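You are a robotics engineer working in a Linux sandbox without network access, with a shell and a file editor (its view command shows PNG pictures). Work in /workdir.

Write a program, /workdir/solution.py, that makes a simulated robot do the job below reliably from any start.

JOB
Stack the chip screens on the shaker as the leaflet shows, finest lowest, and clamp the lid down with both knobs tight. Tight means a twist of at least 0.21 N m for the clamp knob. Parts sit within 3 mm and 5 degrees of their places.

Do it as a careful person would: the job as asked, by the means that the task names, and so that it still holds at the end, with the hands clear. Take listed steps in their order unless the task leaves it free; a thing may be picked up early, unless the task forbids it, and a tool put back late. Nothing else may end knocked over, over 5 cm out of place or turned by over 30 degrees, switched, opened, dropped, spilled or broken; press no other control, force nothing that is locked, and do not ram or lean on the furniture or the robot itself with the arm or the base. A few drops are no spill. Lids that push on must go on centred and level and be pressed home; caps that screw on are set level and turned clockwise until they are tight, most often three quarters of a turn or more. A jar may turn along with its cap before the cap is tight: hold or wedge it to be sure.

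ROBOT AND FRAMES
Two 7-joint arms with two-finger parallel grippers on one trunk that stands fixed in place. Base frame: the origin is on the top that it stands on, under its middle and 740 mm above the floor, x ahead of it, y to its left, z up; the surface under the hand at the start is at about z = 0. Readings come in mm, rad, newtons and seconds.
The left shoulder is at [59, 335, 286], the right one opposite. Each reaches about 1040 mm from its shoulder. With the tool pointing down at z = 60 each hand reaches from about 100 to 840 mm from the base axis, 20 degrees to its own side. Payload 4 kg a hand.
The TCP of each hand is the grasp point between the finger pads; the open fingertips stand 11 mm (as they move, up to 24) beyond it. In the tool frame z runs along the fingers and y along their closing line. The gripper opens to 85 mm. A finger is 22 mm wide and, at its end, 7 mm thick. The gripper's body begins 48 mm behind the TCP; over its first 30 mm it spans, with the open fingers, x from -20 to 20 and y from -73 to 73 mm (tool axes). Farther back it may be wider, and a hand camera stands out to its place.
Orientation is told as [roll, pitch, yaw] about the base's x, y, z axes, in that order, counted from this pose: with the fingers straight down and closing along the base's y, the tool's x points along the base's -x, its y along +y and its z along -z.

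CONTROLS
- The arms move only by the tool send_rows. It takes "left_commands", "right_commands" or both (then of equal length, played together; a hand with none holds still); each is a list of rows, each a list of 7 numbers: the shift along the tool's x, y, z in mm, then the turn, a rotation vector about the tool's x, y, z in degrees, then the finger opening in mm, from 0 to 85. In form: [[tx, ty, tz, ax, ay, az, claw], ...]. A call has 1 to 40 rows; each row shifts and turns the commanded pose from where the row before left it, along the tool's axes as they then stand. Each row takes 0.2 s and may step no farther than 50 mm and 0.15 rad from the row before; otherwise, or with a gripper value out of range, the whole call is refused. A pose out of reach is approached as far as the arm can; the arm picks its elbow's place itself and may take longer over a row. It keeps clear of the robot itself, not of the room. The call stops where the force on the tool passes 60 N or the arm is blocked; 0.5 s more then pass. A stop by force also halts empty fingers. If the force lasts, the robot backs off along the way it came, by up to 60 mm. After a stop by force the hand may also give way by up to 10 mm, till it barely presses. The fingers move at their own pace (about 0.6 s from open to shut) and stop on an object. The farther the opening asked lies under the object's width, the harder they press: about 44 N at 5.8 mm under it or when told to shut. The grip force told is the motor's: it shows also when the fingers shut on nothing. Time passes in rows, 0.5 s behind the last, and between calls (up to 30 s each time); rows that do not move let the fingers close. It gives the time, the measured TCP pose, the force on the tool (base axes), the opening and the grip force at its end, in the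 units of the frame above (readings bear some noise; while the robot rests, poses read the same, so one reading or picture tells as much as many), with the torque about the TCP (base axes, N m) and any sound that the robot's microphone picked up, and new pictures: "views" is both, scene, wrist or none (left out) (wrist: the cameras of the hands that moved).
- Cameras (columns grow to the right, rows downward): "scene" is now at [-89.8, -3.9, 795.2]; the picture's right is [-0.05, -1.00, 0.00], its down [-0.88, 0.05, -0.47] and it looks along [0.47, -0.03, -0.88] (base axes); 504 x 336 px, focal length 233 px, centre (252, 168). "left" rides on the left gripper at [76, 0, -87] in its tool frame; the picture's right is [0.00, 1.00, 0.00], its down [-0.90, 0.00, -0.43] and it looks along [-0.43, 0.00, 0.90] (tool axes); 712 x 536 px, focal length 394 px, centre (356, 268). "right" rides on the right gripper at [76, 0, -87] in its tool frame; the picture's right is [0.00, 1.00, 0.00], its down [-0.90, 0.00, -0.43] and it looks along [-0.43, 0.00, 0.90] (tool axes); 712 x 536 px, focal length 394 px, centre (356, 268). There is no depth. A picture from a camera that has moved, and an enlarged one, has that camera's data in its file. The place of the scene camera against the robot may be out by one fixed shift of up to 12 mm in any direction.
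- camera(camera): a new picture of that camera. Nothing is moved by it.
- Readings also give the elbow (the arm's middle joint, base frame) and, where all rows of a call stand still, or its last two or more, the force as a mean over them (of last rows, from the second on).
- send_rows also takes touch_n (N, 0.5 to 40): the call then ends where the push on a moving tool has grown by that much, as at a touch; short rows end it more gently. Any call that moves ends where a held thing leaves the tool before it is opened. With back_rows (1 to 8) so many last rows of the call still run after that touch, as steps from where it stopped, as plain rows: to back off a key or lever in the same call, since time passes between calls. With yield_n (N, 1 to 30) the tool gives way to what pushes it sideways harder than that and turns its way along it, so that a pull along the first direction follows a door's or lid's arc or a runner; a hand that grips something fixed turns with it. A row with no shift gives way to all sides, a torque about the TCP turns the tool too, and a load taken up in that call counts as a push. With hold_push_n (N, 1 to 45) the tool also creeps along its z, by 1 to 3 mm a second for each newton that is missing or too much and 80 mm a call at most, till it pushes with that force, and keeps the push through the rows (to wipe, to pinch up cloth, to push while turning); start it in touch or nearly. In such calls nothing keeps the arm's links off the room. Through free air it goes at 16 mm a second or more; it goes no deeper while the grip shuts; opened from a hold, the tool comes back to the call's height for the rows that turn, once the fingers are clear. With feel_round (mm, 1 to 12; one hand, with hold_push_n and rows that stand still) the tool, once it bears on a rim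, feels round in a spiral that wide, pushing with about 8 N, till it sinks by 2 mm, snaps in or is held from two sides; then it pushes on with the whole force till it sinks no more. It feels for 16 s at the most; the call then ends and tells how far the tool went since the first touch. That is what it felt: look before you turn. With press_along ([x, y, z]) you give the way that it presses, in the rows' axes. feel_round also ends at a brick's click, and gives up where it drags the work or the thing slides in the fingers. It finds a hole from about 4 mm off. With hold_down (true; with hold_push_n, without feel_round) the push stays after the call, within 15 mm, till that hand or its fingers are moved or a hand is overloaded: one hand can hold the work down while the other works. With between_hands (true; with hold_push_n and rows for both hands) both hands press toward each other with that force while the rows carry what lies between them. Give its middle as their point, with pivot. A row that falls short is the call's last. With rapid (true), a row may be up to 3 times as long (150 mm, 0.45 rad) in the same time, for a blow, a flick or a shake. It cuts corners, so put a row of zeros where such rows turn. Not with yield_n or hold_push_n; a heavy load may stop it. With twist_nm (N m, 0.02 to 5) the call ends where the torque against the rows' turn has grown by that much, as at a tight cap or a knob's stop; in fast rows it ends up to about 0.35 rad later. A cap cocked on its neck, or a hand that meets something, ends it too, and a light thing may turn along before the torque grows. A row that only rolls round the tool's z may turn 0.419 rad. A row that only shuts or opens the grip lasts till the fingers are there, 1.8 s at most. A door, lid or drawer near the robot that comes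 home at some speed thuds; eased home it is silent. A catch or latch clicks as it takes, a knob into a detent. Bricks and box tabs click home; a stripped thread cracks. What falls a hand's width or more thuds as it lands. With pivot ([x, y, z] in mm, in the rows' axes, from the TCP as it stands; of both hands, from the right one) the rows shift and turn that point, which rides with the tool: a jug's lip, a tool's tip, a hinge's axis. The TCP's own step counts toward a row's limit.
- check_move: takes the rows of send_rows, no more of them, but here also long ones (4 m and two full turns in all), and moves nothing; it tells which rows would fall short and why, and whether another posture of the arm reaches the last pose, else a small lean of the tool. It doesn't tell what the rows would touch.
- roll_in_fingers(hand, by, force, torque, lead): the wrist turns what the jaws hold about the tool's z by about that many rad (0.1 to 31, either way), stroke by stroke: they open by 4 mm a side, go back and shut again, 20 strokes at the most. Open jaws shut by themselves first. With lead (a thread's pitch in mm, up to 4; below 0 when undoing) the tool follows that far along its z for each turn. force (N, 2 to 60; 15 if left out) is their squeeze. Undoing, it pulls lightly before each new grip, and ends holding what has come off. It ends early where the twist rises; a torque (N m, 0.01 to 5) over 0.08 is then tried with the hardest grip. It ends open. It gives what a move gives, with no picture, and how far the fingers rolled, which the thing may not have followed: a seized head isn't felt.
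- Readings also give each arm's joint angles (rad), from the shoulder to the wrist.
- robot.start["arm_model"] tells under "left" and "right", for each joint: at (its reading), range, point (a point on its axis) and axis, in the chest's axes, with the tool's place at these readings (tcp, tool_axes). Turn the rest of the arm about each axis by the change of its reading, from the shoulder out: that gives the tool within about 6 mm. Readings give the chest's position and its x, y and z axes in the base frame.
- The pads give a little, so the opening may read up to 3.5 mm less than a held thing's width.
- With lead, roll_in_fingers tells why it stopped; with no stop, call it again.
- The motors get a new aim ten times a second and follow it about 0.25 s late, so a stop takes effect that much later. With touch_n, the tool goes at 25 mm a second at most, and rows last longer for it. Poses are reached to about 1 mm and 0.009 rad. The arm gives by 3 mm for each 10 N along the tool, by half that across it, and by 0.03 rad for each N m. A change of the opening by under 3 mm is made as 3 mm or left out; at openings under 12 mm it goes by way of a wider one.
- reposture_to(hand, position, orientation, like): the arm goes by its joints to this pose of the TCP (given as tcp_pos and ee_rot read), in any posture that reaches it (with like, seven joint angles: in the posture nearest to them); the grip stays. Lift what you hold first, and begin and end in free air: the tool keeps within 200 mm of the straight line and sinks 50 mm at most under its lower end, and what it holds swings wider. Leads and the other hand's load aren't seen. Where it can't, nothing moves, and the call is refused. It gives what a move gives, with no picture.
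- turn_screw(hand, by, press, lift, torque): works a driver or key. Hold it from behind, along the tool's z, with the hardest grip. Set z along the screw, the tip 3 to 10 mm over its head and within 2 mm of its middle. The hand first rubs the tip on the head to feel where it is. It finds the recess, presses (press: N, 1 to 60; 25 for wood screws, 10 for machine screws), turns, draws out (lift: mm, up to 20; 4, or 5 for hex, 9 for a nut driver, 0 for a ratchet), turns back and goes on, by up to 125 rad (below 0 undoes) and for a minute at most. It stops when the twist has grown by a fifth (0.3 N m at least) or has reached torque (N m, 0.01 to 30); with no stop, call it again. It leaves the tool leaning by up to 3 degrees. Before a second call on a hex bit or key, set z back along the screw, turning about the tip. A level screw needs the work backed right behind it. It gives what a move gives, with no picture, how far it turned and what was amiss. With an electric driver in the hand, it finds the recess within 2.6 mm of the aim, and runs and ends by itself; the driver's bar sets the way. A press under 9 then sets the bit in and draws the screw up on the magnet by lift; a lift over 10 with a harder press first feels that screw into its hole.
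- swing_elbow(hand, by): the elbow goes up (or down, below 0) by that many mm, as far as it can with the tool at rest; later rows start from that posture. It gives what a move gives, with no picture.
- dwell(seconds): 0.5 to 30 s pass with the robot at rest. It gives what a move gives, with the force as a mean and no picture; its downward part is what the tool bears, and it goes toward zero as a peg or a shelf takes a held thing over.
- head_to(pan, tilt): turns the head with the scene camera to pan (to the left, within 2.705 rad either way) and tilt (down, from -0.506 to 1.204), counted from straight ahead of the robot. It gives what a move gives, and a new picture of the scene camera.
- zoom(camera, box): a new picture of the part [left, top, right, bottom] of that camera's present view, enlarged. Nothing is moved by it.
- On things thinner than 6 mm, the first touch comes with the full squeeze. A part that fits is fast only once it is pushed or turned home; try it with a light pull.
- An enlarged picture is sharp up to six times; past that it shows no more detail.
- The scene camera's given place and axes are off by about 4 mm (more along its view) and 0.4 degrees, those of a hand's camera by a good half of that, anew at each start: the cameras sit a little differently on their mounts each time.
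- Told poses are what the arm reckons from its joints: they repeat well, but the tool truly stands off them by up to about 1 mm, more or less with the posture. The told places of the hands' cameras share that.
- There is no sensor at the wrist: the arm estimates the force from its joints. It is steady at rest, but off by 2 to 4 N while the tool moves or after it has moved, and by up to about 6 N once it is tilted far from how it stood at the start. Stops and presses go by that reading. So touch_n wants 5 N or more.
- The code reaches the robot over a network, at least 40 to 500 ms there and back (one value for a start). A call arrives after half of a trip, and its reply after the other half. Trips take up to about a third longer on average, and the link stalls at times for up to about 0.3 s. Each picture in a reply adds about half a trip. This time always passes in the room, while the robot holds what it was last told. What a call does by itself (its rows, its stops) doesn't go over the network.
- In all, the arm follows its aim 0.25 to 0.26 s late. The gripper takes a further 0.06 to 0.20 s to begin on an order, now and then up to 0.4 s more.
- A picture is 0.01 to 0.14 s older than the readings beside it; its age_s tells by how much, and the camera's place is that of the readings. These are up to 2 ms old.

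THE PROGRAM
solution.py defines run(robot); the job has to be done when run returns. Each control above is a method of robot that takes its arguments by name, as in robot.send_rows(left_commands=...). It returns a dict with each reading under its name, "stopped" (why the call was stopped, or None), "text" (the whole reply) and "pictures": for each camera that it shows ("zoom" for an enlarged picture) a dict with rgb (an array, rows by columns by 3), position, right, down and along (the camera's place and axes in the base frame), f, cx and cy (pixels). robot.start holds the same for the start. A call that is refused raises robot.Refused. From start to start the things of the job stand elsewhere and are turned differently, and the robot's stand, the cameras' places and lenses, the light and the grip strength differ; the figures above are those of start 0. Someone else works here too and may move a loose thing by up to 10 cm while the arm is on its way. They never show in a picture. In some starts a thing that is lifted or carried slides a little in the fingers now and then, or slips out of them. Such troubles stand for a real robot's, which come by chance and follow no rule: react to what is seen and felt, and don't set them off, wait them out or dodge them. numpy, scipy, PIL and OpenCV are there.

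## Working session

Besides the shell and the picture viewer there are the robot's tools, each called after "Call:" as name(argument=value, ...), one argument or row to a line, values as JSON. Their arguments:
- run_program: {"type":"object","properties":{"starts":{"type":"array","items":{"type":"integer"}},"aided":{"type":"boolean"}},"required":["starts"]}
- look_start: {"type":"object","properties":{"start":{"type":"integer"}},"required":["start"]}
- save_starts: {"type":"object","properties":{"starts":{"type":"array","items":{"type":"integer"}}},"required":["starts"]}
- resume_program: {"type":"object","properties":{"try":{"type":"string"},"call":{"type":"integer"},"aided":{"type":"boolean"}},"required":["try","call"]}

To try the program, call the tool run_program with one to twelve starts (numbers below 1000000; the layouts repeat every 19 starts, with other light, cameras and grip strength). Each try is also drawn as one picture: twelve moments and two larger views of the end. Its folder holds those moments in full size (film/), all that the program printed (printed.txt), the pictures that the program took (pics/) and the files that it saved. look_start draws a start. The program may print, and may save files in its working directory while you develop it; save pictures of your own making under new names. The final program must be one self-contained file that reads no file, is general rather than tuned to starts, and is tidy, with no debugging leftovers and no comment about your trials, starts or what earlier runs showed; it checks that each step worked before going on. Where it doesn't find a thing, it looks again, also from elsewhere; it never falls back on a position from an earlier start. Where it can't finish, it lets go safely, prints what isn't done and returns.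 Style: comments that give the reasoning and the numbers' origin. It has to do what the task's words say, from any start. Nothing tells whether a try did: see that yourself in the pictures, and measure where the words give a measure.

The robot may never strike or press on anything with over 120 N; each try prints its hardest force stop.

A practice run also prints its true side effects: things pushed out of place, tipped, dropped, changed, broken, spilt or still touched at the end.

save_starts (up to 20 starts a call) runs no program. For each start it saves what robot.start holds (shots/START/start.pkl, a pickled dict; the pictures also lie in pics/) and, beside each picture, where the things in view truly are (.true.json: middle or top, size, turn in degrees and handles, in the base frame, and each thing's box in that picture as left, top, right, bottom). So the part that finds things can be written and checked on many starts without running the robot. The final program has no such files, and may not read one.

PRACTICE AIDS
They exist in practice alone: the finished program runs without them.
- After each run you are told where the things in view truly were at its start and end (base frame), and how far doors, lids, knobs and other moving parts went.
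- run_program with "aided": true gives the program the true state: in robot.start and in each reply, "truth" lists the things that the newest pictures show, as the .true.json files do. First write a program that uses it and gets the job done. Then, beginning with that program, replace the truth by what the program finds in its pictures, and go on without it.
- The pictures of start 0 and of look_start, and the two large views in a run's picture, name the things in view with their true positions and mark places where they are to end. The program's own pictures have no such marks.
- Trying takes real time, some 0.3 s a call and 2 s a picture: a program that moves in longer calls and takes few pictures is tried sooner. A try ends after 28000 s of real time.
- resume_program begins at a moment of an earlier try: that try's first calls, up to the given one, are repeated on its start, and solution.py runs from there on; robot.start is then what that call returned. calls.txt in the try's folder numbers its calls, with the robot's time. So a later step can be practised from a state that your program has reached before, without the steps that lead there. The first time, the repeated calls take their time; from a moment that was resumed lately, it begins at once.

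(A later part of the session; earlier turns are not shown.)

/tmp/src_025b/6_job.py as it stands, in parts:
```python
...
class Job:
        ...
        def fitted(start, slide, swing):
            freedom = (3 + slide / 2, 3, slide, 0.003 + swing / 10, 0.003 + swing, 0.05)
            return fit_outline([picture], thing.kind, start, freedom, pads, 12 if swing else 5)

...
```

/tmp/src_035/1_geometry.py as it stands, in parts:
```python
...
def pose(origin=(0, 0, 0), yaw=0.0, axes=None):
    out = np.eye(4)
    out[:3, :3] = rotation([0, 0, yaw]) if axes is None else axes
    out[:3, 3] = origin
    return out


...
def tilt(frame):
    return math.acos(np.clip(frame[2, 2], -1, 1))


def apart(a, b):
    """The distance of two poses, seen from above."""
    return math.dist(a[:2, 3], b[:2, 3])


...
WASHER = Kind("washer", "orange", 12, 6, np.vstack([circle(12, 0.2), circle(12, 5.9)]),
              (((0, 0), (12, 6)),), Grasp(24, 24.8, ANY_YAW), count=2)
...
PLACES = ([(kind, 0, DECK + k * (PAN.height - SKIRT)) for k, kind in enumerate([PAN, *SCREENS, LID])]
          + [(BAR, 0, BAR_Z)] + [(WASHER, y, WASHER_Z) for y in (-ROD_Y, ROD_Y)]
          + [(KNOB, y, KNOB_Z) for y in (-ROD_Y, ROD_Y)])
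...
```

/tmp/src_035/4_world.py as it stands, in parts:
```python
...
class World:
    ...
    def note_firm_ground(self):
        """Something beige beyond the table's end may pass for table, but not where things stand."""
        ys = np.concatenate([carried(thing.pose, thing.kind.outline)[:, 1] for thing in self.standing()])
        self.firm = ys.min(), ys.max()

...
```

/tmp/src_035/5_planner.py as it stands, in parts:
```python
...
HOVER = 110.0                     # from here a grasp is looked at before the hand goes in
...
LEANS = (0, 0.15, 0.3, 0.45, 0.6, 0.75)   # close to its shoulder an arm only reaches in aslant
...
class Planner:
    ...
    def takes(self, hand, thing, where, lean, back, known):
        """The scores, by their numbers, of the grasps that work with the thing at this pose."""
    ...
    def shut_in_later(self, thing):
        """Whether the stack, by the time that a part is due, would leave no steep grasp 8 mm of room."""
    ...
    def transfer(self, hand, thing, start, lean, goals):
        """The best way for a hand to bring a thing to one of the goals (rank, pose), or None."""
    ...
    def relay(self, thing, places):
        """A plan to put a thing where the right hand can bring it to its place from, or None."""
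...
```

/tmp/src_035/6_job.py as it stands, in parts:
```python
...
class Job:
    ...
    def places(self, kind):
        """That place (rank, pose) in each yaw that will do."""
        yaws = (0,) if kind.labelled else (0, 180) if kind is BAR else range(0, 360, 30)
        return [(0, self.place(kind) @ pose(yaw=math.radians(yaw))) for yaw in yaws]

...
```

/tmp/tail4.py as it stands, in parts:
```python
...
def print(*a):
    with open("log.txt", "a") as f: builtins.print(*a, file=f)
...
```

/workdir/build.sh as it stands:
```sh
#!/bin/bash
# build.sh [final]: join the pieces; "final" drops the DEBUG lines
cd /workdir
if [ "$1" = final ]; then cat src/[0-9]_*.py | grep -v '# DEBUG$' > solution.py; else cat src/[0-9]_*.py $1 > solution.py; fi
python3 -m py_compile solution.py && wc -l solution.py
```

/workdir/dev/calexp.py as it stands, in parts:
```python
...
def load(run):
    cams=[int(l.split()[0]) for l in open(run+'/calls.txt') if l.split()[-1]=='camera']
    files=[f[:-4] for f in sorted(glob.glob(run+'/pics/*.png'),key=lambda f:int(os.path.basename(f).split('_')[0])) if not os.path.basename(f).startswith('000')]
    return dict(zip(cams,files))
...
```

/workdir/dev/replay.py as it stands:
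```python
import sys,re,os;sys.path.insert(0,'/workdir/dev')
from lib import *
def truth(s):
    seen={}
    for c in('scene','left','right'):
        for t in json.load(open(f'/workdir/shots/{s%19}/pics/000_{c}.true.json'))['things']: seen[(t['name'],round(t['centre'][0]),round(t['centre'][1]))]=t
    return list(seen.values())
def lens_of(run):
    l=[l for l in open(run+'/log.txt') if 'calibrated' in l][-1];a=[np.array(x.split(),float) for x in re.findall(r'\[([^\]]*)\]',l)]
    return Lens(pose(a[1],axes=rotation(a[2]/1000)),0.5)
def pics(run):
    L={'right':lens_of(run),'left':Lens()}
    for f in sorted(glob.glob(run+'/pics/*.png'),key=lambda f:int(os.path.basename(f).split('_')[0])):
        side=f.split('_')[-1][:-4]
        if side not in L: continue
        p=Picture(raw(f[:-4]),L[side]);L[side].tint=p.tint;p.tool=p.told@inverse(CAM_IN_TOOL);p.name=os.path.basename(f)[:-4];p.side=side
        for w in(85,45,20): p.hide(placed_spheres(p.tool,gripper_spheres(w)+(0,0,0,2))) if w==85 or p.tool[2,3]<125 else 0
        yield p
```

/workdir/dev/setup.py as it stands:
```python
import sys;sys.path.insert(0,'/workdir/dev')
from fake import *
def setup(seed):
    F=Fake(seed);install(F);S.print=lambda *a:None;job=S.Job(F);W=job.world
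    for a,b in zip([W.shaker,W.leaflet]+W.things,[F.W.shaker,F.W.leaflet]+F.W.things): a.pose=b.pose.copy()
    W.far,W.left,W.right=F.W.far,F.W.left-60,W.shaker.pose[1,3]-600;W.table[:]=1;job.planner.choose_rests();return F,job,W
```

Call:
run_program(
  starts=[153,154,155,156,157,158,159,160,161,162],
)

```text
start 153: the program ran to its end; ended at 1436 s after 689 calls; force stops 0; side effects: none; picture: runs/035_start153/film.png
truly, at the start (base frame, mm): catch pan middle [546.0, 64.0, 18.0], turned 104.0 degrees; blue screen middle [193.0, -586.0, 18.0], turned 29.0 degrees; green screen middle [304.0, 16.0, 18.0], turned -72.0 degrees; yellow screen middle [400.0, -574.0, 18.0], turned -99.0 degrees; red screen middle [207.0, 220.0, 18.0], turned -124.0 degrees; screen lid middle [428.0, -377.0, 15.0], turned 81.0 degrees; clamp bar middle [200.0, -118.0, 6.0], turned 90.0 degrees; nylon washer middle [284.0, -251.0, 3.0], turned -4.0 degrees; nylon washer middle [318.0, -115.0, 3.0], turned 37.0 degrees; clamp knob middle [120.0, -253.0, 10.0], turned -29.0 degrees; clamp knob middle [301.0, -330.0, 10.0], turned -111.0 degrees; leaflet middle [634.0, -385.0, 133.0], turned -90.0 degrees
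truly, at the end (base frame, mm): catch pan middle [416.0, -184.0, 58.0], turned 106.0 degrees; blue screen middle [416.0, -184.0, 86.0], turned -90.0 degrees; green screen middle [415.0, -185.0, 114.0], turned -89.0 degrees; yellow screen middle [416.0, -185.0, 142.0], turned -89.0 degrees; red screen middle [415.0, -185.0, 170.0], turned -90.0 degrees; screen lid middle [415.0, -185.0, 195.0], turned 83.0 degrees; clamp bar middle [416.0, -185.0, 216.0], turned 90.0 degrees; nylon washer middle [415.0, -267.0, 224.0], turned -54.0 degrees; clamp knob middle [415.0, -103.0, 238.0], turned -29.0 degrees; clamp knob middle [415.0, -267.0, 237.0], turned 49.0 degrees
Setback: the yellow screen does not seem to sit right
The knobs withstand a twist of about 0.42 N m.
Done: the screens are stacked, and the lid is clamped down with both knobs tight.

start 154: the program ran to its end; ended at 1842 s after 897 calls; force stops 0; side effects: none; picture: runs/035_start154/film.png
truly, at the start (base frame, mm): catch pan middle [519.0, 327.0, 18.0], turned -173.0 degrees; blue screen middle [210.0, -505.0, 18.0], turned 88.0 degrees; green screen middle [172.0, 44.0, 18.0], turned -94.0 degrees; yellow screen middle [405.0, -555.0, 18.0], turned -166.0 degrees; red screen middle [264.0, 327.0, 18.0], turned 96.0 degrees; screen lid middle [424.0, -315.0, 15.0], turned 98.0 degrees; clamp bar middle [266.0, -169.0, 6.0], turned -83.0 degrees; nylon washer middle [564.0, 35.0, 3.0], turned 29.0 degrees; nylon washer middle [387.0, 69.0, 3.0], turned 94.0 degrees; clamp knob middle [149.0, -265.0, 10.0], turned -99.0 degrees; clamp knob middle [85.0, -248.0, 10.0], turned -142.0 degrees; leaflet middle [634.0, -285.0, 133.0], turned -90.0 degrees
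truly, at the end (base frame, mm): catch pan middle [416.0, -85.0, 58.0], turned -146.0 degrees; blue screen middle [415.0, -85.0, 86.0], turned -90.0 degrees; green screen middle [415.0, -85.0, 114.0], turned -90.0 degrees; yellow screen middle [415.0, -85.0, 142.0], turned -89.0 degrees; red screen middle [415.0, -85.0, 170.0], turned -90.0 degrees; screen lid middle [415.0, -84.0, 195.0], turned 98.0 degrees; clamp bar middle [415.0, -85.0, 216.0], turned -90.0 degrees; nylon washer middle [415.0, -167.0, 224.0], turned 122.0 degrees; clamp knob middle [415.0, -167.0, 237.0], turned 124.0 degrees; clamp knob middle [415.0, -3.0, 238.0], turned 172.0 degrees
Setback: the clamp bar is not where it was
Setback: the left arm cannot take the knob that way
Setback: the knob has moved too far in the fingers
The knobs withstand a twist of about 0.51 N m.
Done: the screens are stacked, and the lid is clamped down with both knobs tight.

start 155: the program ran to its end; ended at 1607 s after 765 calls; force stops 0; side effects: none; picture: runs/035_start155/film.png
truly, at the start (base frame, mm): catch pan middle [540.0, 436.0, 18.0], turned 28.0 degrees; blue screen middle [296.0, -289.0, 18.0], turned -83.0 degrees; green screen middle [218.0, 164.0, 18.0], turned 179.0 degrees; yellow screen middle [390.0, -464.0, 18.0], turned 144.0 degrees; red screen middle [362.0, 408.0, 18.0], turned 96.0 degrees; screen lid middle [457.0, -221.0, 15.0], turned 3.0 degrees; clamp bar middle [148.0, -140.0, 6.0], turned 112.0 degrees; nylon washer middle [446.0, 205.0, 3.0], turned 109.0 degrees; nylon washer middle [432.0, 279.0, 3.0], turned 95.0 degrees; clamp knob middle [261.0, -102.0, 10.0], turned -136.0 degrees; clamp knob middle [119.0, 36.0, 10.0], turned 57.0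 degrees; leaflet middle [634.0, -185.0, 133.0], turned -90.0 degrees
truly, at the end (base frame, mm): catch pan middle [416.0, 16.0, 58.0], turned -1.0 degrees; blue screen middle [416.0, 17.0, 86.0], turned -90.0 degrees; green screen middle [416.0, 16.0, 114.0], turned -90.0 degrees; yellow screen middle [416.0, 16.0, 142.0], turned -90.0 degrees; red screen middle [417.0, 17.0, 170.0], turned -91.0 degrees; screen lid middle [416.0, 17.0, 195.0], turned 4.0 degrees; clamp bar middle [415.0, 16.0, 216.0], turned 90.0 degrees; nylon washer middle [415.0, -66.0, 225.0], turned 111.0 degrees; nylon washer middle [415.0, 98.0, 225.0], turned 91.0 degrees; clamp knob middle [415.0, -67.0, 238.0], turned 122.0 degrees; clamp knob middle [415.0, 97.0, 237.0], turned -46.0 degrees
Setback: the grip on the washer reads 0.0 mm
The knobs withstand a twist of about 0.45 N m.
Done: the screens are stacked, and the lid is clamped down with both knobs tight.

start 156: the program ran to its end; ended at 1443 s after 773 calls; force stops 0; side effects: none; picture: runs/035_start156/film.png
truly, at the start (base frame, mm): catch pan middle [519.0, 401.0, 18.0], turned -90.0 degrees; blue screen middle [224.0, -377.0, 18.0], turned -161.0 degrees; green screen middle [132.0, 132.0, 18.0], turned 162.0 degrees; yellow screen middle [430.0, -371.0, 18.0], turned -76.0 degrees; red screen middle [237.0, 390.0, 18.0], turned 100.0 degrees; screen lid middle [314.0, -172.0, 15.0], turned 82.0 degrees; clamp bar middle [268.0, 14.0, 6.0], turned 84.0 degrees; nylon washer middle [453.0, 186.0, 3.0], turned -141.0 degrees; nylon washer middle [576.0, 117.0, 3.0], turned -133.0 degrees; clamp knob middle [172.0, -100.0, 10.0], turned 59.0 degrees; clamp knob middle [116.0, -17.0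, 10.0], turned 108.0 degrees; leaflet middle [627.0, -212.0, 133.0], turned -90.0 degrees
truly, at the end (base frame, mm): catch pan middle [416.0, 15.0, 58.0], turned -122.0 degrees; blue screen middle [416.0, 16.0, 86.0], turned -90.0 degrees; green screen middle [416.0, 16.0, 114.0], turned -90.0 degrees; yellow screen middle [415.0, 16.0, 142.0], turned -90.0 degrees; red screen middle [415.0, 15.0, 170.0], turned -90.0 degrees; screen lid middle [415.0, 15.0, 195.0], turned 81.0 degrees; clamp bar middle [416.0, 14.0, 216.0], turned 90.0 degrees; clamp knob middle [415.0, -67.0, 238.0], turned -39.0 degrees; clamp knob middle [415.0, 97.0, 238.0], turned 38.0 degrees
The knobs withstand a twist of about 0.41 N m.
Done: the screens are stacked, and the lid is clamped down with both knobs tight.

start 157: the program ran to its end; ended at 1665 s after 857 calls; force stops 0; side effects: none; picture: runs/035_start157/film.png
truly, at the start (base frame, mm): catch pan middle [463.0, 305.0, 18.0], turned -3.0 degrees; blue screen middle [207.0, -347.0, 18.0], turned 116.0 degrees; green screen middle [227.0, 65.0, 18.0], turned -130.0 degrees; yellow screen middle [400.0, -425.0, 18.0], turned 85.0 degrees; red screen middle [361.0, 499.0, 18.0], turned 73.0 degrees; screen lid middle [450.0, -205.0, 15.0], turned 87.0 degrees; clamp bar middle [99.0, -158.0, 6.0], turned 132.0 degrees; nylon washer middle [305.0, 192.0, 3.0], turned 149.0 degrees; nylon washer middle [180.0, 263.0, 3.0], turned 159.0 degrees; clamp knob middle [278.0, -82.0, 10.0], turned 169.0 degrees; clamp knob middle [332.0, -246.0, 10.0], turned 78.0 degrees
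truly, at the end (base frame, mm): catch pan middle [415.0, 15.0, 58.0], turned -2.0 degrees; blue screen middle [415.0, 15.0, 86.0], turned -90.0 degrees; green screen middle [415.0, 16.0, 114.0], turned -90.0 degrees; yellow screen middle [415.0, 15.0, 142.0], turned -90.0 degrees; red screen middle [415.0, 15.0, 170.0], turned -89.0 degrees; screen lid middle [415.0, 16.0, 195.0], turned -121.0 degrees; clamp bar middle [416.0, 15.0, 216.0], turned 90.0 degrees; nylon washer middle [415.0, -67.0, 225.0], turned 148.0 degrees; clamp knob middle [415.0, -67.0, 238.0], turned 25.0 degrees; clamp knob middle [415.0, 97.0, 238.0], turned 68.0 degrees
Setback: the grip on the blue screen reads 0.0 mm
Setback: the left hand was stopped: stopped in row 5 (left hand): the held thing left the tool; the commanded pose is now the measured one
The knobs withstand a twist of about 0.33 N m.
Done: the screens are stacked, and the lid is clamped down with both knobs tight.

start 158: the program ran to its end; ended at 1580 s after 710 calls; force stops 0; side effects: none; picture: runs/035_start158/film.png
truly, at the start (base frame, mm): catch pan middle [430.0, 108.0, 18.0], turned 178.0 degrees; blue screen middle [189.0, -668.0, 18.0], turned 166.0 degrees; green screen middle [319.0, -75.0, 18.0], turned 161.0 degrees; yellow screen middle [414.0, -660.0, 18.0], turned 42.0 degrees; red screen middle [227.0, 158.0, 18.0], turned 54.0 degrees; screen lid middle [429.0, -477.0, 15.0], turned 1.0 degrees; clamp bar middle [260.0, -285.0, 6.0], turned -90.0 degrees; nylon washer middle [439.0, -88.0, 3.0], turned -82.0 degrees; nylon washer middle [204.0, -190.0, 3.0], turned -177.0 degrees; clamp knob middle [314.0, -419.0, 10.0], turned -143.0 degrees; clamp knob middle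 [173.0, -240.0, 10.0], turned -153.0 degrees; leaflet middle [623.0, -465.0, 133.0], turned -88.0 degrees
truly, at the end (base frame, mm): catch pan middle [415.0, -286.0, 58.0], turned 175.0 degrees; blue screen middle [416.0, -285.0, 86.0], turned -90.0 degrees; green screen middle [416.0, -285.0, 114.0], turned -90.0 degrees; yellow screen middle [416.0, -284.0, 142.0], turned -90.0 degrees; red screen middle [416.0, -284.0, 170.0], turned -91.0 degrees; screen lid middle [416.0, -284.0, 195.0], turned 2.0 degrees; clamp bar middle [414.0, -285.0, 216.0], turned -90.0 degrees; nylon washer middle [415.0, -203.0, 225.0], turned -82.0 degrees; clamp knob middle [415.0, -367.0, 237.0], turned 162.0 degrees; clamp knob middle [415.0, -203.0, 237.0], turned 95.0 degrees
Setback: the left hand was stopped: stopped in row 8 (left hand): the held thing left the tool; the commanded pose is now the measured one
The knobs withstand a twist of about 0.45 N m.
Done: the screens are stacked, and the lid is clamped down with both knobs tight.

start 159: the program ran to its end; ended at 1938 s after 941 calls; force stops 0; side effects: none; picture: runs/035_start159/film.png
truly, at the start (base frame, mm): catch pan middle [413.0, 272.0, 18.0], turned -158.0 degrees; green screen middle [429.0, 51.0, 18.0], turned 35.0 degrees; yellow screen middle [373.0, -579.0, 18.0], turned -49.0 degrees; red screen middle [230.0, 192.0, 18.0], turned 25.0 degrees; screen lid middle [413.0, -413.0, 15.0], turned 95.0 degrees; clamp bar middle [152.0, -67.0, 6.0], turned 73.0 degrees; nylon washer middle [522.0, -133.0, 3.0], turned -84.0 degrees; nylon washer middle [296.0, -156.0, 3.0], turned -40.0 degrees; clamp knob middle [265.0, -445.0, 10.0], turned 149.0 degrees; clamp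 knob middle [291.0, -296.0, 10.0], turned 137.0 degrees
truly, at the end (base frame, mm): catch pan middle [415.0, -185.0, 58.0], turned -157.0 degrees; blue screen middle [416.0, -185.0, 86.0], turned -90.0 degrees; green screen middle [416.0, -185.0, 114.0], turned -90.0 degrees; yellow screen middle [415.0, -185.0, 142.0], turned -90.0 degrees; red screen middle [415.0, -185.0, 170.0], turned -90.0 degrees; screen lid middle [415.0, -184.0, 195.0], turned 95.0 degrees; clamp bar middle [416.0, -186.0, 216.0], turned 90.0 degrees; nylon washer middle [416.0, -103.0, 225.0], turned -145.0 degrees; nylon washer middle [416.0, -267.0, 225.0], turned -135.0 degrees; clamp knob middle [415.0, -103.0, 238.0], turned 57.0 degrees; clamp knob middle [415.0, -267.0, 237.0], turned 49.0 degrees
Setback: the clamp bar does not seem to sit right
The knobs withstand a twist of about 0.35 N m.
Done: the screens are stacked, and the lid is clamped down with both knobs tight.

start 160: the program ran to its end; ended at 1038 s after 484 calls; force stops 0; side effects: none; picture: runs/035_start160/film.png
truly, at the start (base frame, mm): catch pan middle [458.0, -89.0, 18.0], turned 168.0 degrees; blue screen middle [212.0, -599.0, 18.0], turned 179.0 degrees; green screen middle [45.0, -157.0, 18.0], turned -131.0 degrees; yellow screen middle [399.0, -666.0, 18.0], turned -88.0 degrees; red screen middle [250.0, 148.0, 18.0], turned 158.0 degrees; screen lid middle [403.0, -520.0, 15.0], turned 91.0 degrees; clamp bar middle [192.0, -280.0, 6.0], turned -97.0 degrees; nylon washer middle [473.0, -249.0, 3.0], turned -176.0 degrees; clamp knob middle [251.0, -277.0, 10.0], turned 97.0 degrees; leaflet middle [584.0, -535.0, 133.0], turned -90.0 degrees
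truly, at the end (base frame, mm): catch pan middle [365.0, -335.0, 58.0], turned 171.0 degrees; blue screen middle [365.0, -335.0, 86.0], turned -90.0 degrees; green screen middle [365.0, -336.0, 114.0], turned -90.0 degrees; yellow screen middle [366.0, -335.0, 142.0], turned -90.0 degrees; red screen middle [365.0, -334.0, 170.0], turned -90.0 degrees; screen lid middle [366.0, -334.0, 195.0], turned 91.0 degrees; clamp bar middle [365.0, -335.0, 216.0], turned -90.0 degrees; nylon washer middle [365.0, -417.0, 225.0], turned 94.0 degrees; nylon washer middle [339.0, -323.0, 188.0], turned -47.0 degrees; clamp knob middle [251.0, -277.0, 10.0], turned 97.0 degrees; clamp knob middle [206.0, -469.0, 10.0], turned 116.0 degrees
Setback: the right hand was stopped: stopped in row 38 (right hand): the held thing left the tool; the commanded pose is now the measured one
Not finished: the washer is nowhere to be seen.  Still to do: fit the washer, fit the knob, fit the knob, tighten the knobs.

start 161: the program ran to its end; ended at 1966 s after 1030 calls; force stops 0; side effects: none; picture: runs/035_start161/film.png
truly, at the start (base frame, mm): catch pan middle [411.0, 499.0, 18.0], turned 45.0 degrees; blue screen middle [248.0, -304.0, 18.0], turned -87.0 degrees; green screen middle [526.0, 296.0, 18.0], turned -74.0 degrees; yellow screen middle [393.0, -289.0, 18.0], turned -88.0 degrees; red screen middle [224.0, 384.0, 18.0], turned 35.0 degrees; screen lid middle [395.0, -139.0, 15.0], turned 174.0 degrees; clamp bar middle [222.0, -99.0, 6.0], turned 98.0 degrees; nylon washer middle [271.0, 40.0, 3.0], turned -59.0 degrees; nylon washer middle [491.0, 164.0, 3.0], turned 78.0 degrees; clamp knob middle [234.0, 179.0, 10.0], turned 92.0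 degrees; clamp knob middle [72.0, -231.0, 10.0], turned -126.0 degrees; leaflet middle [584.0, -135.0, 133.0], turned -90.0 degrees
truly, at the end (base frame, mm): catch pan middle [365.0, 64.0, 58.0], turned 18.0 degrees; blue screen middle [366.0, 66.0, 86.0], turned -90.0 degrees; green screen middle [365.0, 64.0, 114.0], turned -90.0 degrees; yellow screen middle [366.0, 65.0, 142.0], turned -90.0 degrees; red screen middle [365.0, 65.0, 170.0], turned -90.0 degrees; screen lid middle [365.0, 66.0, 195.0], turned 174.0 degrees; clamp bar middle [365.0, 64.0, 216.0], turned 90.0 degrees; clamp knob middle [365.0, -17.0, 237.0], turned -49.0 degrees; clamp knob middle [365.0, 147.0, 238.0], turned 43.0 degrees
Setback: no hand can take the washer
Setback: no hand can take the washer
Setback: the right hand fell 176 mm short
The knobs withstand a twist of about 0.36 N m.
Done: the screens are stacked, and the lid is clamped down with both knobs tight.

start 162: the program ran to its end; ended at 1522 s after 805 calls; force stops 0; side effects: none; picture: runs/035_start162/film.png
truly, at the start (base frame, mm): catch pan middle [497.0, 253.0, 18.0], turned 36.0 degrees; blue screen middle [177.0, -435.0, 18.0], turned 6.0 degrees; green screen middle [323.0, 154.0, 18.0], turned -97.0 degrees; yellow screen middle [387.0, -489.0, 18.0], turned -106.0 degrees; red screen middle [173.0, 163.0, 18.0], turned 4.0 degrees; screen lid middle [346.0, -318.0, 15.0], turned -95.0 degrees; clamp bar middle [118.0, -88.0, 6.0], turned 97.0 degrees; nylon washer middle [568.0, 77.0, 3.0], turned 121.0 degrees; nylon washer middle [418.0, 66.0, 3.0], turned 4.0 degrees; clamp knob middle [267.0, -89.0, 10.0], turned -160.0 degrees; clamp knob middle [200.0, -247.0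, 10.0], turned 30.0 degrees; leaflet middle [634.0, -285.0, 133.0], turned -90.0 degrees
truly, at the end (base frame, mm): catch pan middle [414.0, -85.0, 58.0], turned 36.0 degrees; blue screen middle [415.0, -85.0, 86.0], turned -90.0 degrees; green screen middle [415.0, -85.0, 114.0], turned -90.0 degrees; yellow screen middle [415.0, -86.0, 142.0], turned -90.0 degrees; red screen middle [415.0, -86.0, 170.0], turned -90.0 degrees; screen lid middle [415.0, -86.0, 195.0], turned -94.0 degrees; clamp bar middle [415.0, -85.0, 216.0], turned 90.0 degrees; nylon washer middle [415.0, -167.0, 224.0], turned -1.0 degrees; clamp knob middle [415.0, -167.0, 237.0], turned 33.0 degrees; clamp knob middle [415.0, -3.0, 238.0], turned 61.0 degrees
Setback: the right hand was stopped: stopped in row 5 (right hand): the held thing left the tool; the commanded pose is now the measured one
The knobs withstand a twist of about 0.45 N m.
Done: the screens are stacked, and the lid is clamped down with both knobs tight.
```

View /workdir/runs/035_start160/film.png

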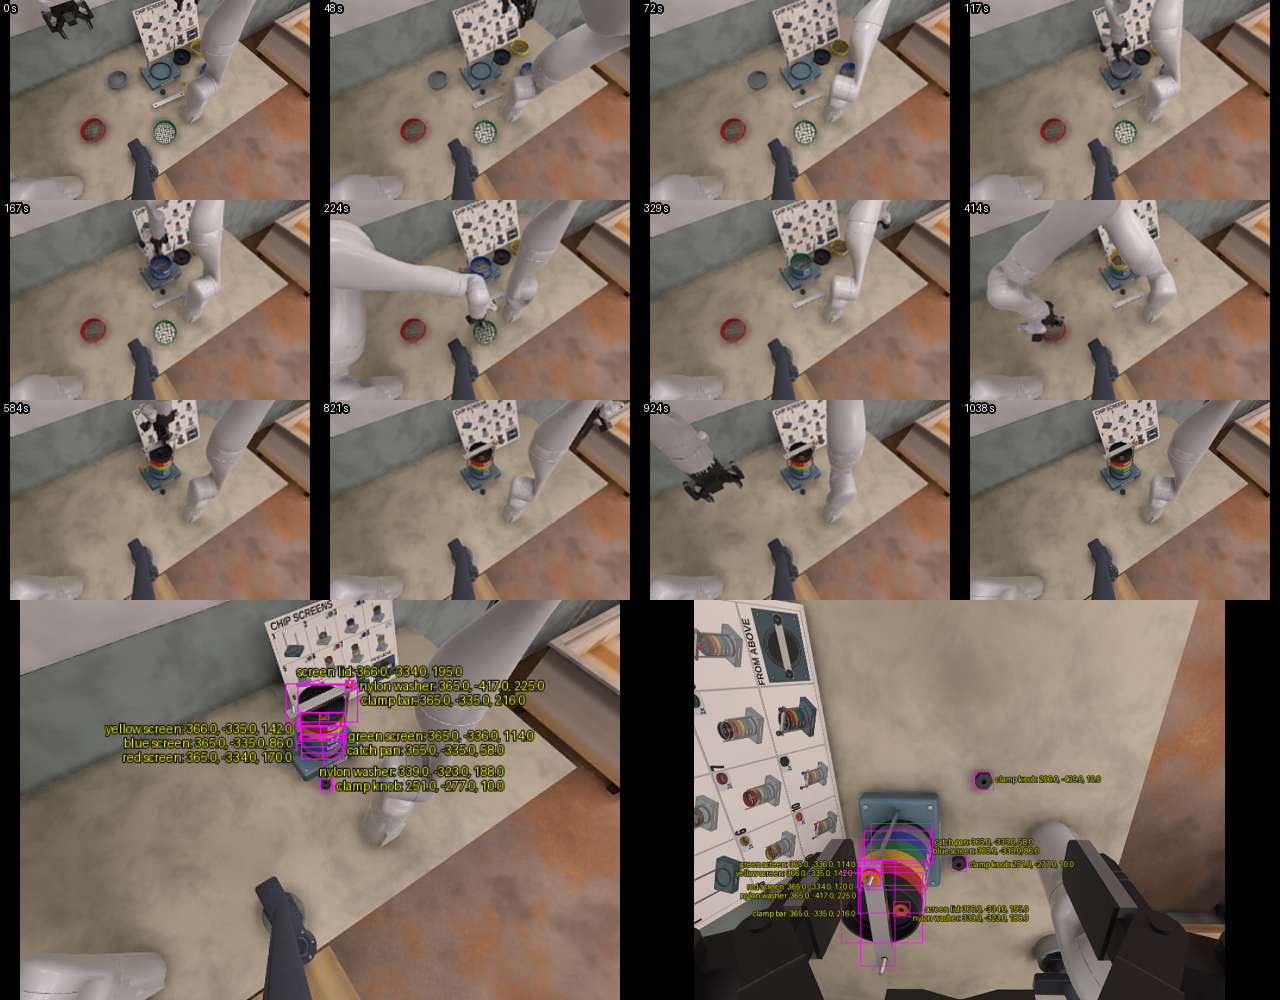

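```bash
cd /workdir; sed -n 75,215p src/4_world.py; ls runs/035_start160/pics | grep png | tail -48 | tr '\n' ' '; cat dev/mont.py
```

```text
        return [thing for thing in self.things if thing.kind is kind and thing.state == "loose"]

    def standing(self):
        return [thing for thing in (self.shaker, self.leaflet, *self.things)
                if thing.pose is not None and thing.state != "held"]

    def take_in(self, picture):
        self.table |= picture.from_above(picture.colour("table") * picture.clear, 0) > 0.5
        if self.shaker.pose is None:
            self.shaker.pose = next((fit.pose for fit in detect(picture, SHAKER) if fit.in_view > 0.9), None)
        if self.shaker.pose is not None:
            self.follow_leaflet(picture)
            self.measure_table()
        for kind in KINDS:
            for thing in self.loose(kind):
                thing.in_sight = False
                if thing.pose is not None:
                    self.follow(thing, picture)
            missing = [thing for thing in self.loose(kind) if thing.pose is None]
            for fit in detect(picture, kind) if missing else ():
                if missing and self.vacant(kind, fit.pose):
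                    thing = missing.pop()
                    thing.pose, thing.scale, thing.in_sight = fit.pose, fit.scale * fit.in_view ** 2, True
        for thing in self.things:
            if thing.state == "loose" and thing.in_sight:
                cells = (carried(thing.pose, thing.kind.outline * 1.2)[:, :2] - MAP_ORIGIN) / CELL
                cv2.fillConvexPoly(self.table, cv2.convexHull(cells[:, ::-1].astype(np.int32)), 1)
                if thing.kind.labelled:
                    thing.read_label(picture)

    def follow(self, thing, picture):
        """Measure a thing anew where it should be, or find that it is gone from there."""
        outline = carried(thing.pose, thing.kind.outline)
        if picture.on(picture.clear, outline).mean() < 0.5:
            return
        if thing.askew:   # one picture can only confirm what several gave
            fit = fit_outline([picture], thing.kind, thing.pose, (3, 3, picture.doubt, 0.02, 0.02, 0.02), reach=5)
            thing.in_sight = fit.support > 0.45
            return
        fit = fit_lying(picture, thing.kind, thing.pose)
        if believable(picture, thing.kind, fit):
            # From afar, a camera that is not calibrated may be out by 12 mm.
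            thing.in_sight, moved = True, apart(fit.pose, thing.pose) > 13
            if moved:
                thing.forget_label()
            if moved or fit.scale * fit.in_view ** 2 > 0.6 * thing.scale:
                thing.pose, thing.scale = fit.pose, fit.scale * fit.in_view ** 2
            return
        inset = 1 - 2 / np.abs(thing.kind.outline).max(0).clip(6)
        within = carried(thing.pose, thing.kind.outline * (*inset[:2], 1))
        if picture.on(picture.colour("table") * picture.clear, within).mean() > 0.45:
            thing.lose()

    def locate(self, thing, pictures, place):
        """Find an upset part in pictures from several sides: on the table, a thing, or its place."""
        kind = thing.kind
        floors = (0, 20, DECK, place[2, 3] - 14, place[2, 3] + 4)
        guesses = [guess for picture in pictures for floor in floors
                   for guess in rough_poses(picture, kind, floor, 0.25)]
        where = fit_fallen(pictures, kind, [place, *guesses], lambda guess: self.possible(thing, guess))
        if where is None:
            return False
        if where[2, 3] < 5 and tilt(where) < 0.12 / (1 + kind.radius / 30):
            where = pose((*where[:2, 3], 0), heading(where))
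        thing.forget_label()
        thing.pose, thing.scale = where, 0.0
        for picture in pictures if kind.labelled else ():
            thing.read_label(picture)
        return True

    def hints(self, thing, picture):
        """Places where a part's colour shows but no known thing stands."""
        return [guess for guess in rough_poses(picture, thing.kind, 0, 0.4)
                if self.possible(thing, guess) and self.seen_share(guess[:2, 3], 120) > 0.3]

    def possible(self, thing, where):
        """A part may rest on others, but its upper half's core is not inside them, nor in the table."""
        core = thing.kind.outline * (0.7, 0.7, 0.5) + (0, 0, thing.kind.height / 2)
        spheres = placed_spheres(where, np.column_stack([core, np.full(len(core), 0.1)]))
        return carried(where, thing.kind.outline)[:, 2].min() > -5 and self.clearance(spheres, thing) > 0

    def neighbours(self, thing):
        """The loose parts within a finger's room of one, nearest first."""
        spheres = placed_spheres(thing.pose, np.pad(thing.kind.outline, ((0, 0), (0, 1))))
        gaps = {other: gap_to(other.kind.solids, other.pose, spheres) for other in self.things
                if other is not thing and other.state == "loose" and other.pose is not None}
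        return sorted((other for other in gaps if gaps[other] < 60), key=gaps.get)

    def follow_leaflet(self, picture):
        """Keep the best fit; only those that show a side edge tell where the sheet ends."""
        fits = [] if self.leaflet.pose is None else [fit_lying(picture, LEAFLET, self.leaflet.pose)]
        if self.leaflet_score < 0.35:
            fits += detect(picture, LEAFLET)
        for fit in fits:
            score = fit.support ** 2 * fit.in_view
            if score > self.leaflet_score and apart(fit.pose, self.shaker.pose) < 450:
                self.leaflet.pose, self.leaflet_score = fit.pose, score

    def measure_table(self):
        """There is no wall over table that has been seen, nor short of the easel's back."""
        rows = slice(*(int((x - MAP_ORIGIN[0]) / CELL) for x in (150, 500)))
        seen = MAP_ORIGIN[1] + CELL * np.flatnonzero(self.table[rows].mean(0) > 0.35)
        self.right, self.left = seen.min(initial=self.right), seen.max(initial=self.left)
        if self.leaflet.pose is not None:
            self.far = self.leaflet.pose[0, 3] + EASEL_DEPTH + 10

    def note_firm_ground(self):
        """Something beige beyond the table's end may pass for table, but not where things stand."""
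        ys = np.concatenate([carried(thing.pose, thing.kind.outline)[:, 1] for thing in self.standing()])
        self.firm = ys.min(), ys.max()

    def vacant(self, kind, where):
        """Whether a part could lie there, clear of everything else."""
        points = np.vstack([kind.outline, kind.outline * (0.5, 0.5, 1), [(0, 0, kind.height)]])
        spheres = placed_spheres(where, np.column_stack([points, np.full(len(points), 3.5)]))
        return where[0, 3] > 0 and self.clearance(spheres) > -3

    def seen_share(self, point, radius=250):
        """How much round a point has been seen to be table."""
        cells = np.vstack([circle(r, 0)[:, :2] for r in np.linspace(0, radius, 12)]) + point[:2]
        rows, columns = ((cells - MAP_ORIGIN) / CELL).clip(0, np.array(MAP_SHAPE) - 1).astype(int).T
        return self.table[rows, columns].mean()

    def clearance(self, spheres, skip=None):
        """The least distance from the spheres to the things, the walls and the robot's stand."""
        x, y, z, radius = spheres.T
        least = np.min([self.far - x, self.left - y, y - self.right] - radius)
        bodies = [(thing.kind.solids, thing.pose, thing.kind.radius * 1.4)
                  for thing in self.standing() if thing is not skip]
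        bodies += [(STAND_SOLIDS, pose(), 100)] + [(COLUMN_SOLIDS, pose((60, y, 0)), 50) for y in (-330, 330)]
        for solids, frame, reach in bodies:
            top = frame[2, 3] + max(high[-1] for _, high in solids)
            near = (np.hypot(x - frame[0, 3], y - frame[1, 3]) < reach + radius + 40) & (z < top + radius + 40)
            if near.any():
                least = min(least, gap_to(solids, frame, spheres[near]))
        return least
415_right.png 417_right.png 419_right.png 421_right.png 423_right.png 427_left.png 430_right.png 432_right.png 434_right.png 436_right.png 438_right.png 441_left.png 445_right.png 447_right.png 449_right.png 451_right.png 453_right.png 455_right.png 458_left.png 462_right.png 466_right.png 469_left.png 472_right.png 477_right.png 479_right.png 481_right.png 483_right.png 487_right.png 489_right.png 494_right.png 496_right.png 499_left.png 501_left.png 504_right.png 506_right.png 508_right.png 510_right.png 513_right.png 515_right.png 517_right.png 519_right.png 521_right.png 523_right.png 525_right.png 527_right.png 529_right.png 532_right.png 534_right.png import sys
from PIL import Image
def mont(out,files,cols=2,rot=0,w=None):
    ims=[Image.open(f).convert('RGB').rotate(rot,expand=True) for f in files]
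    if w: ims=[i.resize((w,int(i.height*w/i.width)),Image.LANCZOS) for i in ims]
    W=max(i.width for i in ims);H=max(i.height for i in ims)
    M=Image.new('RGB',(W*cols,H*((len(ims)+cols-1)//cols)))
    for k,i in enumerate(ims): M.paste(i,((k%cols)*W,(k//cols)*H))
    M.save(out);print(M.size)
if __name__=='__main__':
    mont(sys.argv[1],sys.argv[5:],int(sys.argv[2]),int(sys.argv[3]),int(sys.argv[4]) or None)
```

```bash
cd /workdir && awk '$4=="camera"{printf "%s ", $1}' runs/035_start161/calls.txt | cut -c1-900; echo; python3 - <<'EOF'
import json,glob
for f in sorted(glob.glob('/workdir/runs/035_start161/pics/*.json'), key=lambda f:int(f.split('/')[-1].split('_')[0])):
    n=int(f.split('/')[-1].split('_')[0])
    if 300<n<560 and 'true' not in f:
        d=json.load(open(f)); print(f.split('/')[-1][:-5], [round(x) for x in d['position']], end=' | ')
EOF
sed -n 1,30p dev/fake.py | cut -c1-220; tail -32 dev/fake.py | cut -c1-240
```

```text
3 5 8 10 12 14 16 19 22 30 37 43 46 49 57 64 72 74 76 78 80 82 84 87 90 98 105 113 116 120 123 131 138 146 149 152 160 167 175 179 182 190 197 205 207 209 212 220 227 235 237 240 248 253 261 263 266 274 279 287 289 292 300 307 315 317 319 321 323 325 327 330 332 334 336 338 340 342 345 353 360 368 370 373 381 388 396 398 401 409 416 424 426 429 437 444 466 469 472 480 487 495 505 508 516 523 543 545 574 602 604 629 631 659 661 689 691 713 715 744 772 774 802 804 833 861 863 881 883 912 940 942 970 972 1001 1029 

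302_right [447, -192, 234] | 305_right [448, -191, 170] | 314_right [448, -191, 182] | 319_right [418, 13, 326] | 327_right [417, 13, 394] | 330_right [210, -21, 221] | 333_right [210, -23, 158] | 341_right [210, -23, 171] | 348_right [365, 142, 372] | 357_right [363, 141, 413] | 359_right [321, 129, 346] | 361_right [169, 40, 346] | 363_right [322, -47, 346] | 366_right [160, 106, 217] | 368_right [143, 40, 217] | 370_right [159, -22, 217] | 373_right [322, 129, 346] | 375_right [168, 42, 347] | 378_right [322, -47, 346] | 380_right [160, 105, 217] | 382_right [144, 40, 216] | 384_right [159, -22, 217] | 386_right [138, 41, 192] | 390_right [158, 41, 130] | 398_right [170, 40, 145] | 405_right [113, 92, 145] | 413_right [102, 90, 176] | 415_right [209, 170, 221] | 418_right [210, 170, 156] | 427_right [209, 170, 168] | 434_right [365, 60, 367] | 442_right [364, 60, 423] | 444_right [565, 166, 220] | 448_right [566, 164, 156] | 456_right [566, 165, 169] | 463_right [364, 223, 366] | 471_right [363, 222, 422] | 474_right [168, 217, 228] | 477_right [166, 217, 164] | 485_right [166, 214, 177] | 492_right [324, 47, 375] | 516_right [298, -52, 418] | 520_left [138, -154, 218] | 523_left [125, -153, 153] | 531_left [120, -160, 167] | 538_left [217, -66, 166] | 546_left [218, -70, 199] | 557_right [168, 88, 229] | """Offline stand-in: kinematics by Chain, sight by truth.  python3 dev/fake.py [-v] seeds..."""
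import sys;sys.path.insert(0,'/workdir/dev')
from replay import *
import io,contextlib,traceback,random
SH=[(415,-35),(415,-185),(415,-85),(415,15),(415,15),(415,15),(415,-285),(415,-185),(365,-335),(365,65),(415,-85),(415,-85),(415,-85),(415,-185),(415,65),(365,-85),(415,-285),(415,-385),(415,-85)]
NAME={'catch pan':PAN,'screen lid':LID,'nylon washer':WASHER,'clamp knob':KNOB,'clamp bar':BAR,**{k.name:k for k in SCREENS}}
def free(W,kind,p,skip,m=4):
    sx,sy=W.shaker.pose[:2,3]
    return 40<p[0,3]<sx+328-kind.radius and sy-600+kind.radius*.6<p[1,3] and W.clearance(placed_spheres(p,np.column_stack([(pts:=np.vstack([kind.outline,kind.outline*(.5,.5,1),[(0,0,kind.height)]])),np.full(len(pts),3.5)
def layout(seed):
    s=seed%19;rng=np.random.default_rng(seed);W=World();sx,sy=SH[s]
    W.shaker.pose=pose((sx,sy,0));W.leaflet.pose=pose((sx+124,sy-200,0));W.far,W.left,W.right=sx+328,sy+975,-2000
    for t in truth(s):
        if t['name'].startswith('lea'): W.leaflet.pose=pose((t['centre'][0]-95,t['centre'][1],0),math.radians(t['yaw']+90))
        if t['name'] in NAME:
            th=next((x for x in W.things if x.kind is NAME[t['name']] and x.pose is None),None)
            if th: th.pose=pose((*t['centre'][:2],0),math.radians(t['yaw']+(90 if th.kind.labelled or th.kind is BAR else 0)))
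    for th in W.things:
        while th.pose is None:
            p=pose((rng.uniform(80,560),sy+rng.uniform(-400,400),0),rng.uniform(-3,3))
            if free(W,th.kind,p,th,20): th.pose=p
    if seed>=19:
        for th in W.things:
            if th.kind.labelled or th.kind is KNOB: th.pose=pose(th.pose[:3,3],rng.uniform(-3.14,3.14))
        for k in rng.choice(len(W.things),3 if seed<1000 else 11,replace=False): nudge(W,W.things[k],rng)
    return W,rng
def nudge(W,th,rng):
    for _ in range(50):
        a,d=rng.uniform(0,TURN),rng.uniform(30,100)
        p=shifted(th.pose,(d*math.cos(a),d*math.sin(a),0))@pose(yaw=rng.uniform(-.5,.5))
    def mesh_turn(p,where):
        t=min(W.things,key=lambda t:math.dist(t.pose[:3,3],where[:3,3]))
        return wrapped(heading(t.pose)-heading(where),QUARTER) if t.state=='held' or share(p,t)[2]>1 and apart(t.pose,p.frame)<p.frame[2,3] else None
    real_signs=S.label_signs
    def label_signs(p,kind,where):
        t=alike(kind)[0];mine=(p.ids==p.bodies.index(t)).astype(np.float32);img=mine.copy()
        a,z=(x.ravel() for x in np.meshgrid(np.linspace(-.3,.3,60),np.linspace(15,29,30)))
        if carried(inverse(t.pose),p.frame[:3,3])[0]<-60:
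            for u,v in p.project(carried(t.pose,np.stack([-60*np.cos(a),60*np.sin(a),z],1)))[0].round().astype(int):
                if 0<=u<712 and 0<=v<536: img[v,u]=0
        p.classes[kind.colour]=img;return real_signs(p,kind,where)
    saved={k:getattr(S,k) for k in'fit_fallen rough_poses detect believable fit_lying fit_outline mesh_turn label_signs calibrate'.split()}
    S.__dict__.update(fit_fallen=fit_fallen,rough_poses=rough_poses,detect=detect,believable=believable,fit_lying=fit_lying,fit_outline=fit_outline,mesh_turn=mesh_turn,label_signs=label_signs,calibrate=lambda ps,sh:(Lens(),W.shaker.pose.cop
    S.Job.picture=picture;FP.use=lambda s,l:None
    return saved
def attempt(seed,verbose):
    F=Fake(seed);saved=install(F);log=[];t0=time.process_time()
    def pr(*a):
        line='[%d %.0f] '%(F.n,F.t)+' '.join(map(str,a));log.append(line)
        if verbose and not line.split('] ')[1].startswith(('   grip','   mesh','   inspect','   set down','   rolled','   stroke')): print(line[:200])
    S.print=pr
    try: S.run(F)
    except Exception: pr('CRASH',traceback.format_exc()[-900:]);print(log[-1])
    S.__dict__.update(saved);sx,sy=F.W.shaker.pose[:2,3]
    done=sum(any(t.kind is k and math.dist(t.pose[:3,3],(sx,sy+y,z))<3 and (not k.labelled or abs(heading(t.pose))<.08) for t in F.W.things) for k,y,z in PLACES)
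    notes=[l.split('] ',1)[1][:60] for l in log if 'Setback' in l or 'Not ' in l or 'no way' in l or 'stays' in l or 'Another' in l]
    ok=done==11 and sum(F.turns.values())==2
    print(seed,'OK' if ok else f'FAIL {done}','t%d cpu%d picks%d rep%d pics%d gap%.0f'%(F.t,time.process_time()-t0,F.picks,F.repos,F.shots,F.least),len(notes),list(dict.fromkeys(notes))[:3] or '',F.warn[:2] or '',flush=True)
    return F
if __name__=='__main__':
    for a in sys.argv[1:]:
        if a!='-v': attempt(int(a),'-v' in sys.argv)
```

```bash
cd /workdir && ./build.sh dev/tail.py >/dev/null; grep -h "washer" runs/027_start142/log.txt runs/026_start123/log.txt | grep -v "grip\|inspect\|set down\|found" | cut -c1-160; cat > /tmp/w161.py <<'EOF'
import sys;sys.path.insert(0,'/workdir/dev')
from setup import *
F,job,W=setup(9)
W.note_firm_ground()
P=job.planner
w=min((t for t in W.things if t.kind is WASHER),key=lambda t:apart(t.pose,pose((271,40,0))))
print(w.pose[:2,3], W.shaker.pose[:2,3], [ (t.kind.name,t.pose[:2,3].round()) for t in W.things[6:]])
base=w.pose.copy()
print("shut in later", [P.shut_in_later(w)])
for t,(k,y,z) in zip(W.things[:7],PLACES):
    t.pose=W.shaker.pose@pose((0,y,z));t.state='placed';job.fitted.append(t)
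for dx,dy,yaw in [(0,0,0),(0,0,.2),(1,0,.4),(-1,0,.1),(2,1,.3)]:
    w.pose=pose(base[:3,3]+(dx,dy,0),yaw)
    t0=time.time()
    out=[]
    for lean in LEANS:
        for h in (job.right,job.left):
            tk=P.takes(h,w,w.pose,lean,HOVER,{})
            if tk: out.append((lean,h.side[0],len(tk),round(max(tk.values()),1)))
    d=P.transfer(job.right,w,w.pose,0,job.places(WASHER)); r=P.relay(w,job.places(WASHER))
    print(dx,dy,yaw,out,'direct',bool(d),'relay',r and (r.hand.side,round(math.pi-tilt(r.grasp),2),r.goal[:2,3].round()),round(time.time()-t0))
EOF
OMP_NUM_THREADS=1 python3 /tmp/w161.py 2>&1 | grep -v ^FAKE | cut -c1-330
```

```text
[413 945]    relay washer right 0.3 [270.  40.] [210. 100.]
[441 988] fit washer [211.3 100.7] 0  tool yaw -90 -90
[467 1029] fit washer [491.3 166.5] 0  tool yaw -150 -90
[314 534]    relay washer right 0.3 [271.  39.] [210. 100.]
[340 568] fit washer [211.6 100.8] 0  tool yaw -90 -90
[368 605] fit washer [487.9 162.6] 0  tool yaw 165 -75
[491. 164.] [365.  65.] [('clamp bar', array([222., -99.])), ('washer', array([491., 164.])), ('washer', array([493., 400.])), ('knob', array([234., 179.])), ('knob', array([  72., -231.]))]
shut in later [False]
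0 0 0 [(0, 'r', 12, 20), (0, 'l', 11, 20), (0.15, 'r', 18, np.float64(19.9)), (0.15, 'l', 22, 20), (0.3, 'r', 4, np.float64(10.8)), (0.3, 'l', 11, 20), (0.45, 'l', 4, np.float64(16.5)), (0.6, 'l', 4, np.float64(15.0)), (0.75, 'l', 4, np.float64(15.5))] direct True relay ('right', 0.0, array([490., 211.])) 37
0 0 0.2 [(0, 'r', 12, 20), (0, 'l', 11, 20), (0.15, 'r', 19, 20), (0.15, 'l', 24, 20), (0.3, 'r', 5, np.float64(15.2)), (0.3, 'l', 12, 20), (0.45, 'l', 6, np.float64(17.4)), (0.6, 'l', 4, np.float64(15.3)), (0.75, 'l', 4, np.float64(16.0))] direct True relay ('right', 0.0, array([490., 211.])) 34
1 0 0.4 [(0, 'r', 12, 20), (0, 'l', 11, 20), (0.15, 'r', 19, 20), (0.15, 'l', 26, 20), (0.3, 'r', 3, np.float64(17.4)), (0.3, 'l', 12, 20), (0.45, 'l', 6, np.float64(19.6)), (0.6, 'l', 4, np.float64(16.8)), (0.75, 'l', 4, np.float64(17.7))] direct True relay ('right', 0.0, array([490., 211.])) 24
-1 0 0.1 [(0, 'r', 11, 20), (0, 'l', 10, 20), (0.15, 'r', 18, 20), (0.15, 'l', 23, 20), (0.3, 'r', 3, np.float64(18.1)), (0.3, 'l', 10, 20), (0.45, 'l', 6, np.float64(18.4)), (0.6, 'l', 4, np.float64(15.2)), (0.75, 'l', 4, np.float64(14.1))] direct True relay ('right', 0.0, array([490., 211.])) 36
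2 1 0.3 [(0, 'r', 14, 20), (0, 'l', 13, 20), (0.15, 'r', 18, 20), (0.15, 'l', 26, 20), (0.3, 'r', 4, np.float64(8.3)), (0.3, 'l', 12, 20), (0.45, 'l', 6, np.float64(18.1)), (0.6, 'l', 6, np.float64(19.2)), (0.75, 'l', 4, np.float64(17.3))] direct True relay ('right', 0.0, array([490., 211.])) 36
```

```bash
cd /workdir && sed -i 's/^w=min.*/w=W.things[8]; w.pose=pose((271,40,0))/' /tmp/w161.py && sed -i 's/for dx,dy,yaw in .*/for dx,dy,yaw in [(0,0,0),(0,0,.25),(1,0,.1),(2,1,.3)]:/' /tmp/w161.py && sed -i 's/round(max(tk.values()),1)/int(max(tk.values()))/' /tmp/w161.py && OMP_NUM_THREADS=1 python3 /tmp/w161.py 2>&1 | grep -v ^FAKE | cut -c1-330; grep -n "^SHAKER" -A8 src/1_geometry.py; grep -n "^WRIST\|^CAMERA" -A3 src/1_geometry.py; grep -n "^ANY_YAW" src/1_geometry.py
```

```text
[271.  40.] [365.  65.] [('clamp bar', array([222., -99.])), ('washer', array([491., 164.])), ('washer', array([271.,  40.])), ('knob', array([234., 179.])), ('knob', array([  72., -231.]))]
shut in later [True]
0 0 0 [(0.3, 'r', 1, 4), (0.3, 'l', 1, 2)] direct False relay ('right', 0.3, array([230.,  31.])) 6
0 0 0.25 [] direct False relay None 7
1 0 0.1 [] direct False relay None 7
2 1 0.3 [] direct False relay None 6
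221:SHAKER = Kind("shaker", "teal", 130, DECK,
222-              np.vstack([rounded(75, 105, 8, 8), rounded(75, 105, 8, 32), rounded(70, 100, 5, DECK)]),
223-              (((-75, -105, 0), (75, 105, DECK + 4)), ((0, 0), (64, DECK + 8)),
224-               *(((-4, y - 4, 0), (4, y + 4, ROD_TOP)) for y in (-ROD_Y, ROD_Y))), round=False)
225-
226-# The leaflet leans back on an easel; its frame lies in the middle of the sheet's foot.
227-# Its solids are 6 mm too large all round, since its pose is known less well.
228-SHEET_RUN, SHEET_HEIGHT, SHEET_HALF, EASEL_DEPTH = 146.0, 265.0, 210.0, 193.0
229-LEAFLET = Kind("leaflet", "paper", SHEET_HALF, SHEET_HEIGHT,
250:CAMERA = np.array([76.0, 0.0, -87.0])   # in the tool's frame
251:WRIST = 310.0                           # from the TCP back to the wrist's pivot
252-
253-
254-def fingertip(opening):
--
272:WRIST_SPHERES = np.array(
273-    [(-42, 0, -100, 22), (0, 0, -WRIST, 55)] + [(0, 0, -z, 41) for z in range(110, 290, 35)]
274-    + [(82, 0, -102, 26), (55, 0, -112, 12)]                 # the camera and its strut
275-    + [(55, y, -152, 24) for y in (-28, 0, 28)], float)      # the module behind it
189:ANY_YAW = tuple(range(0, 360, 15))
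```

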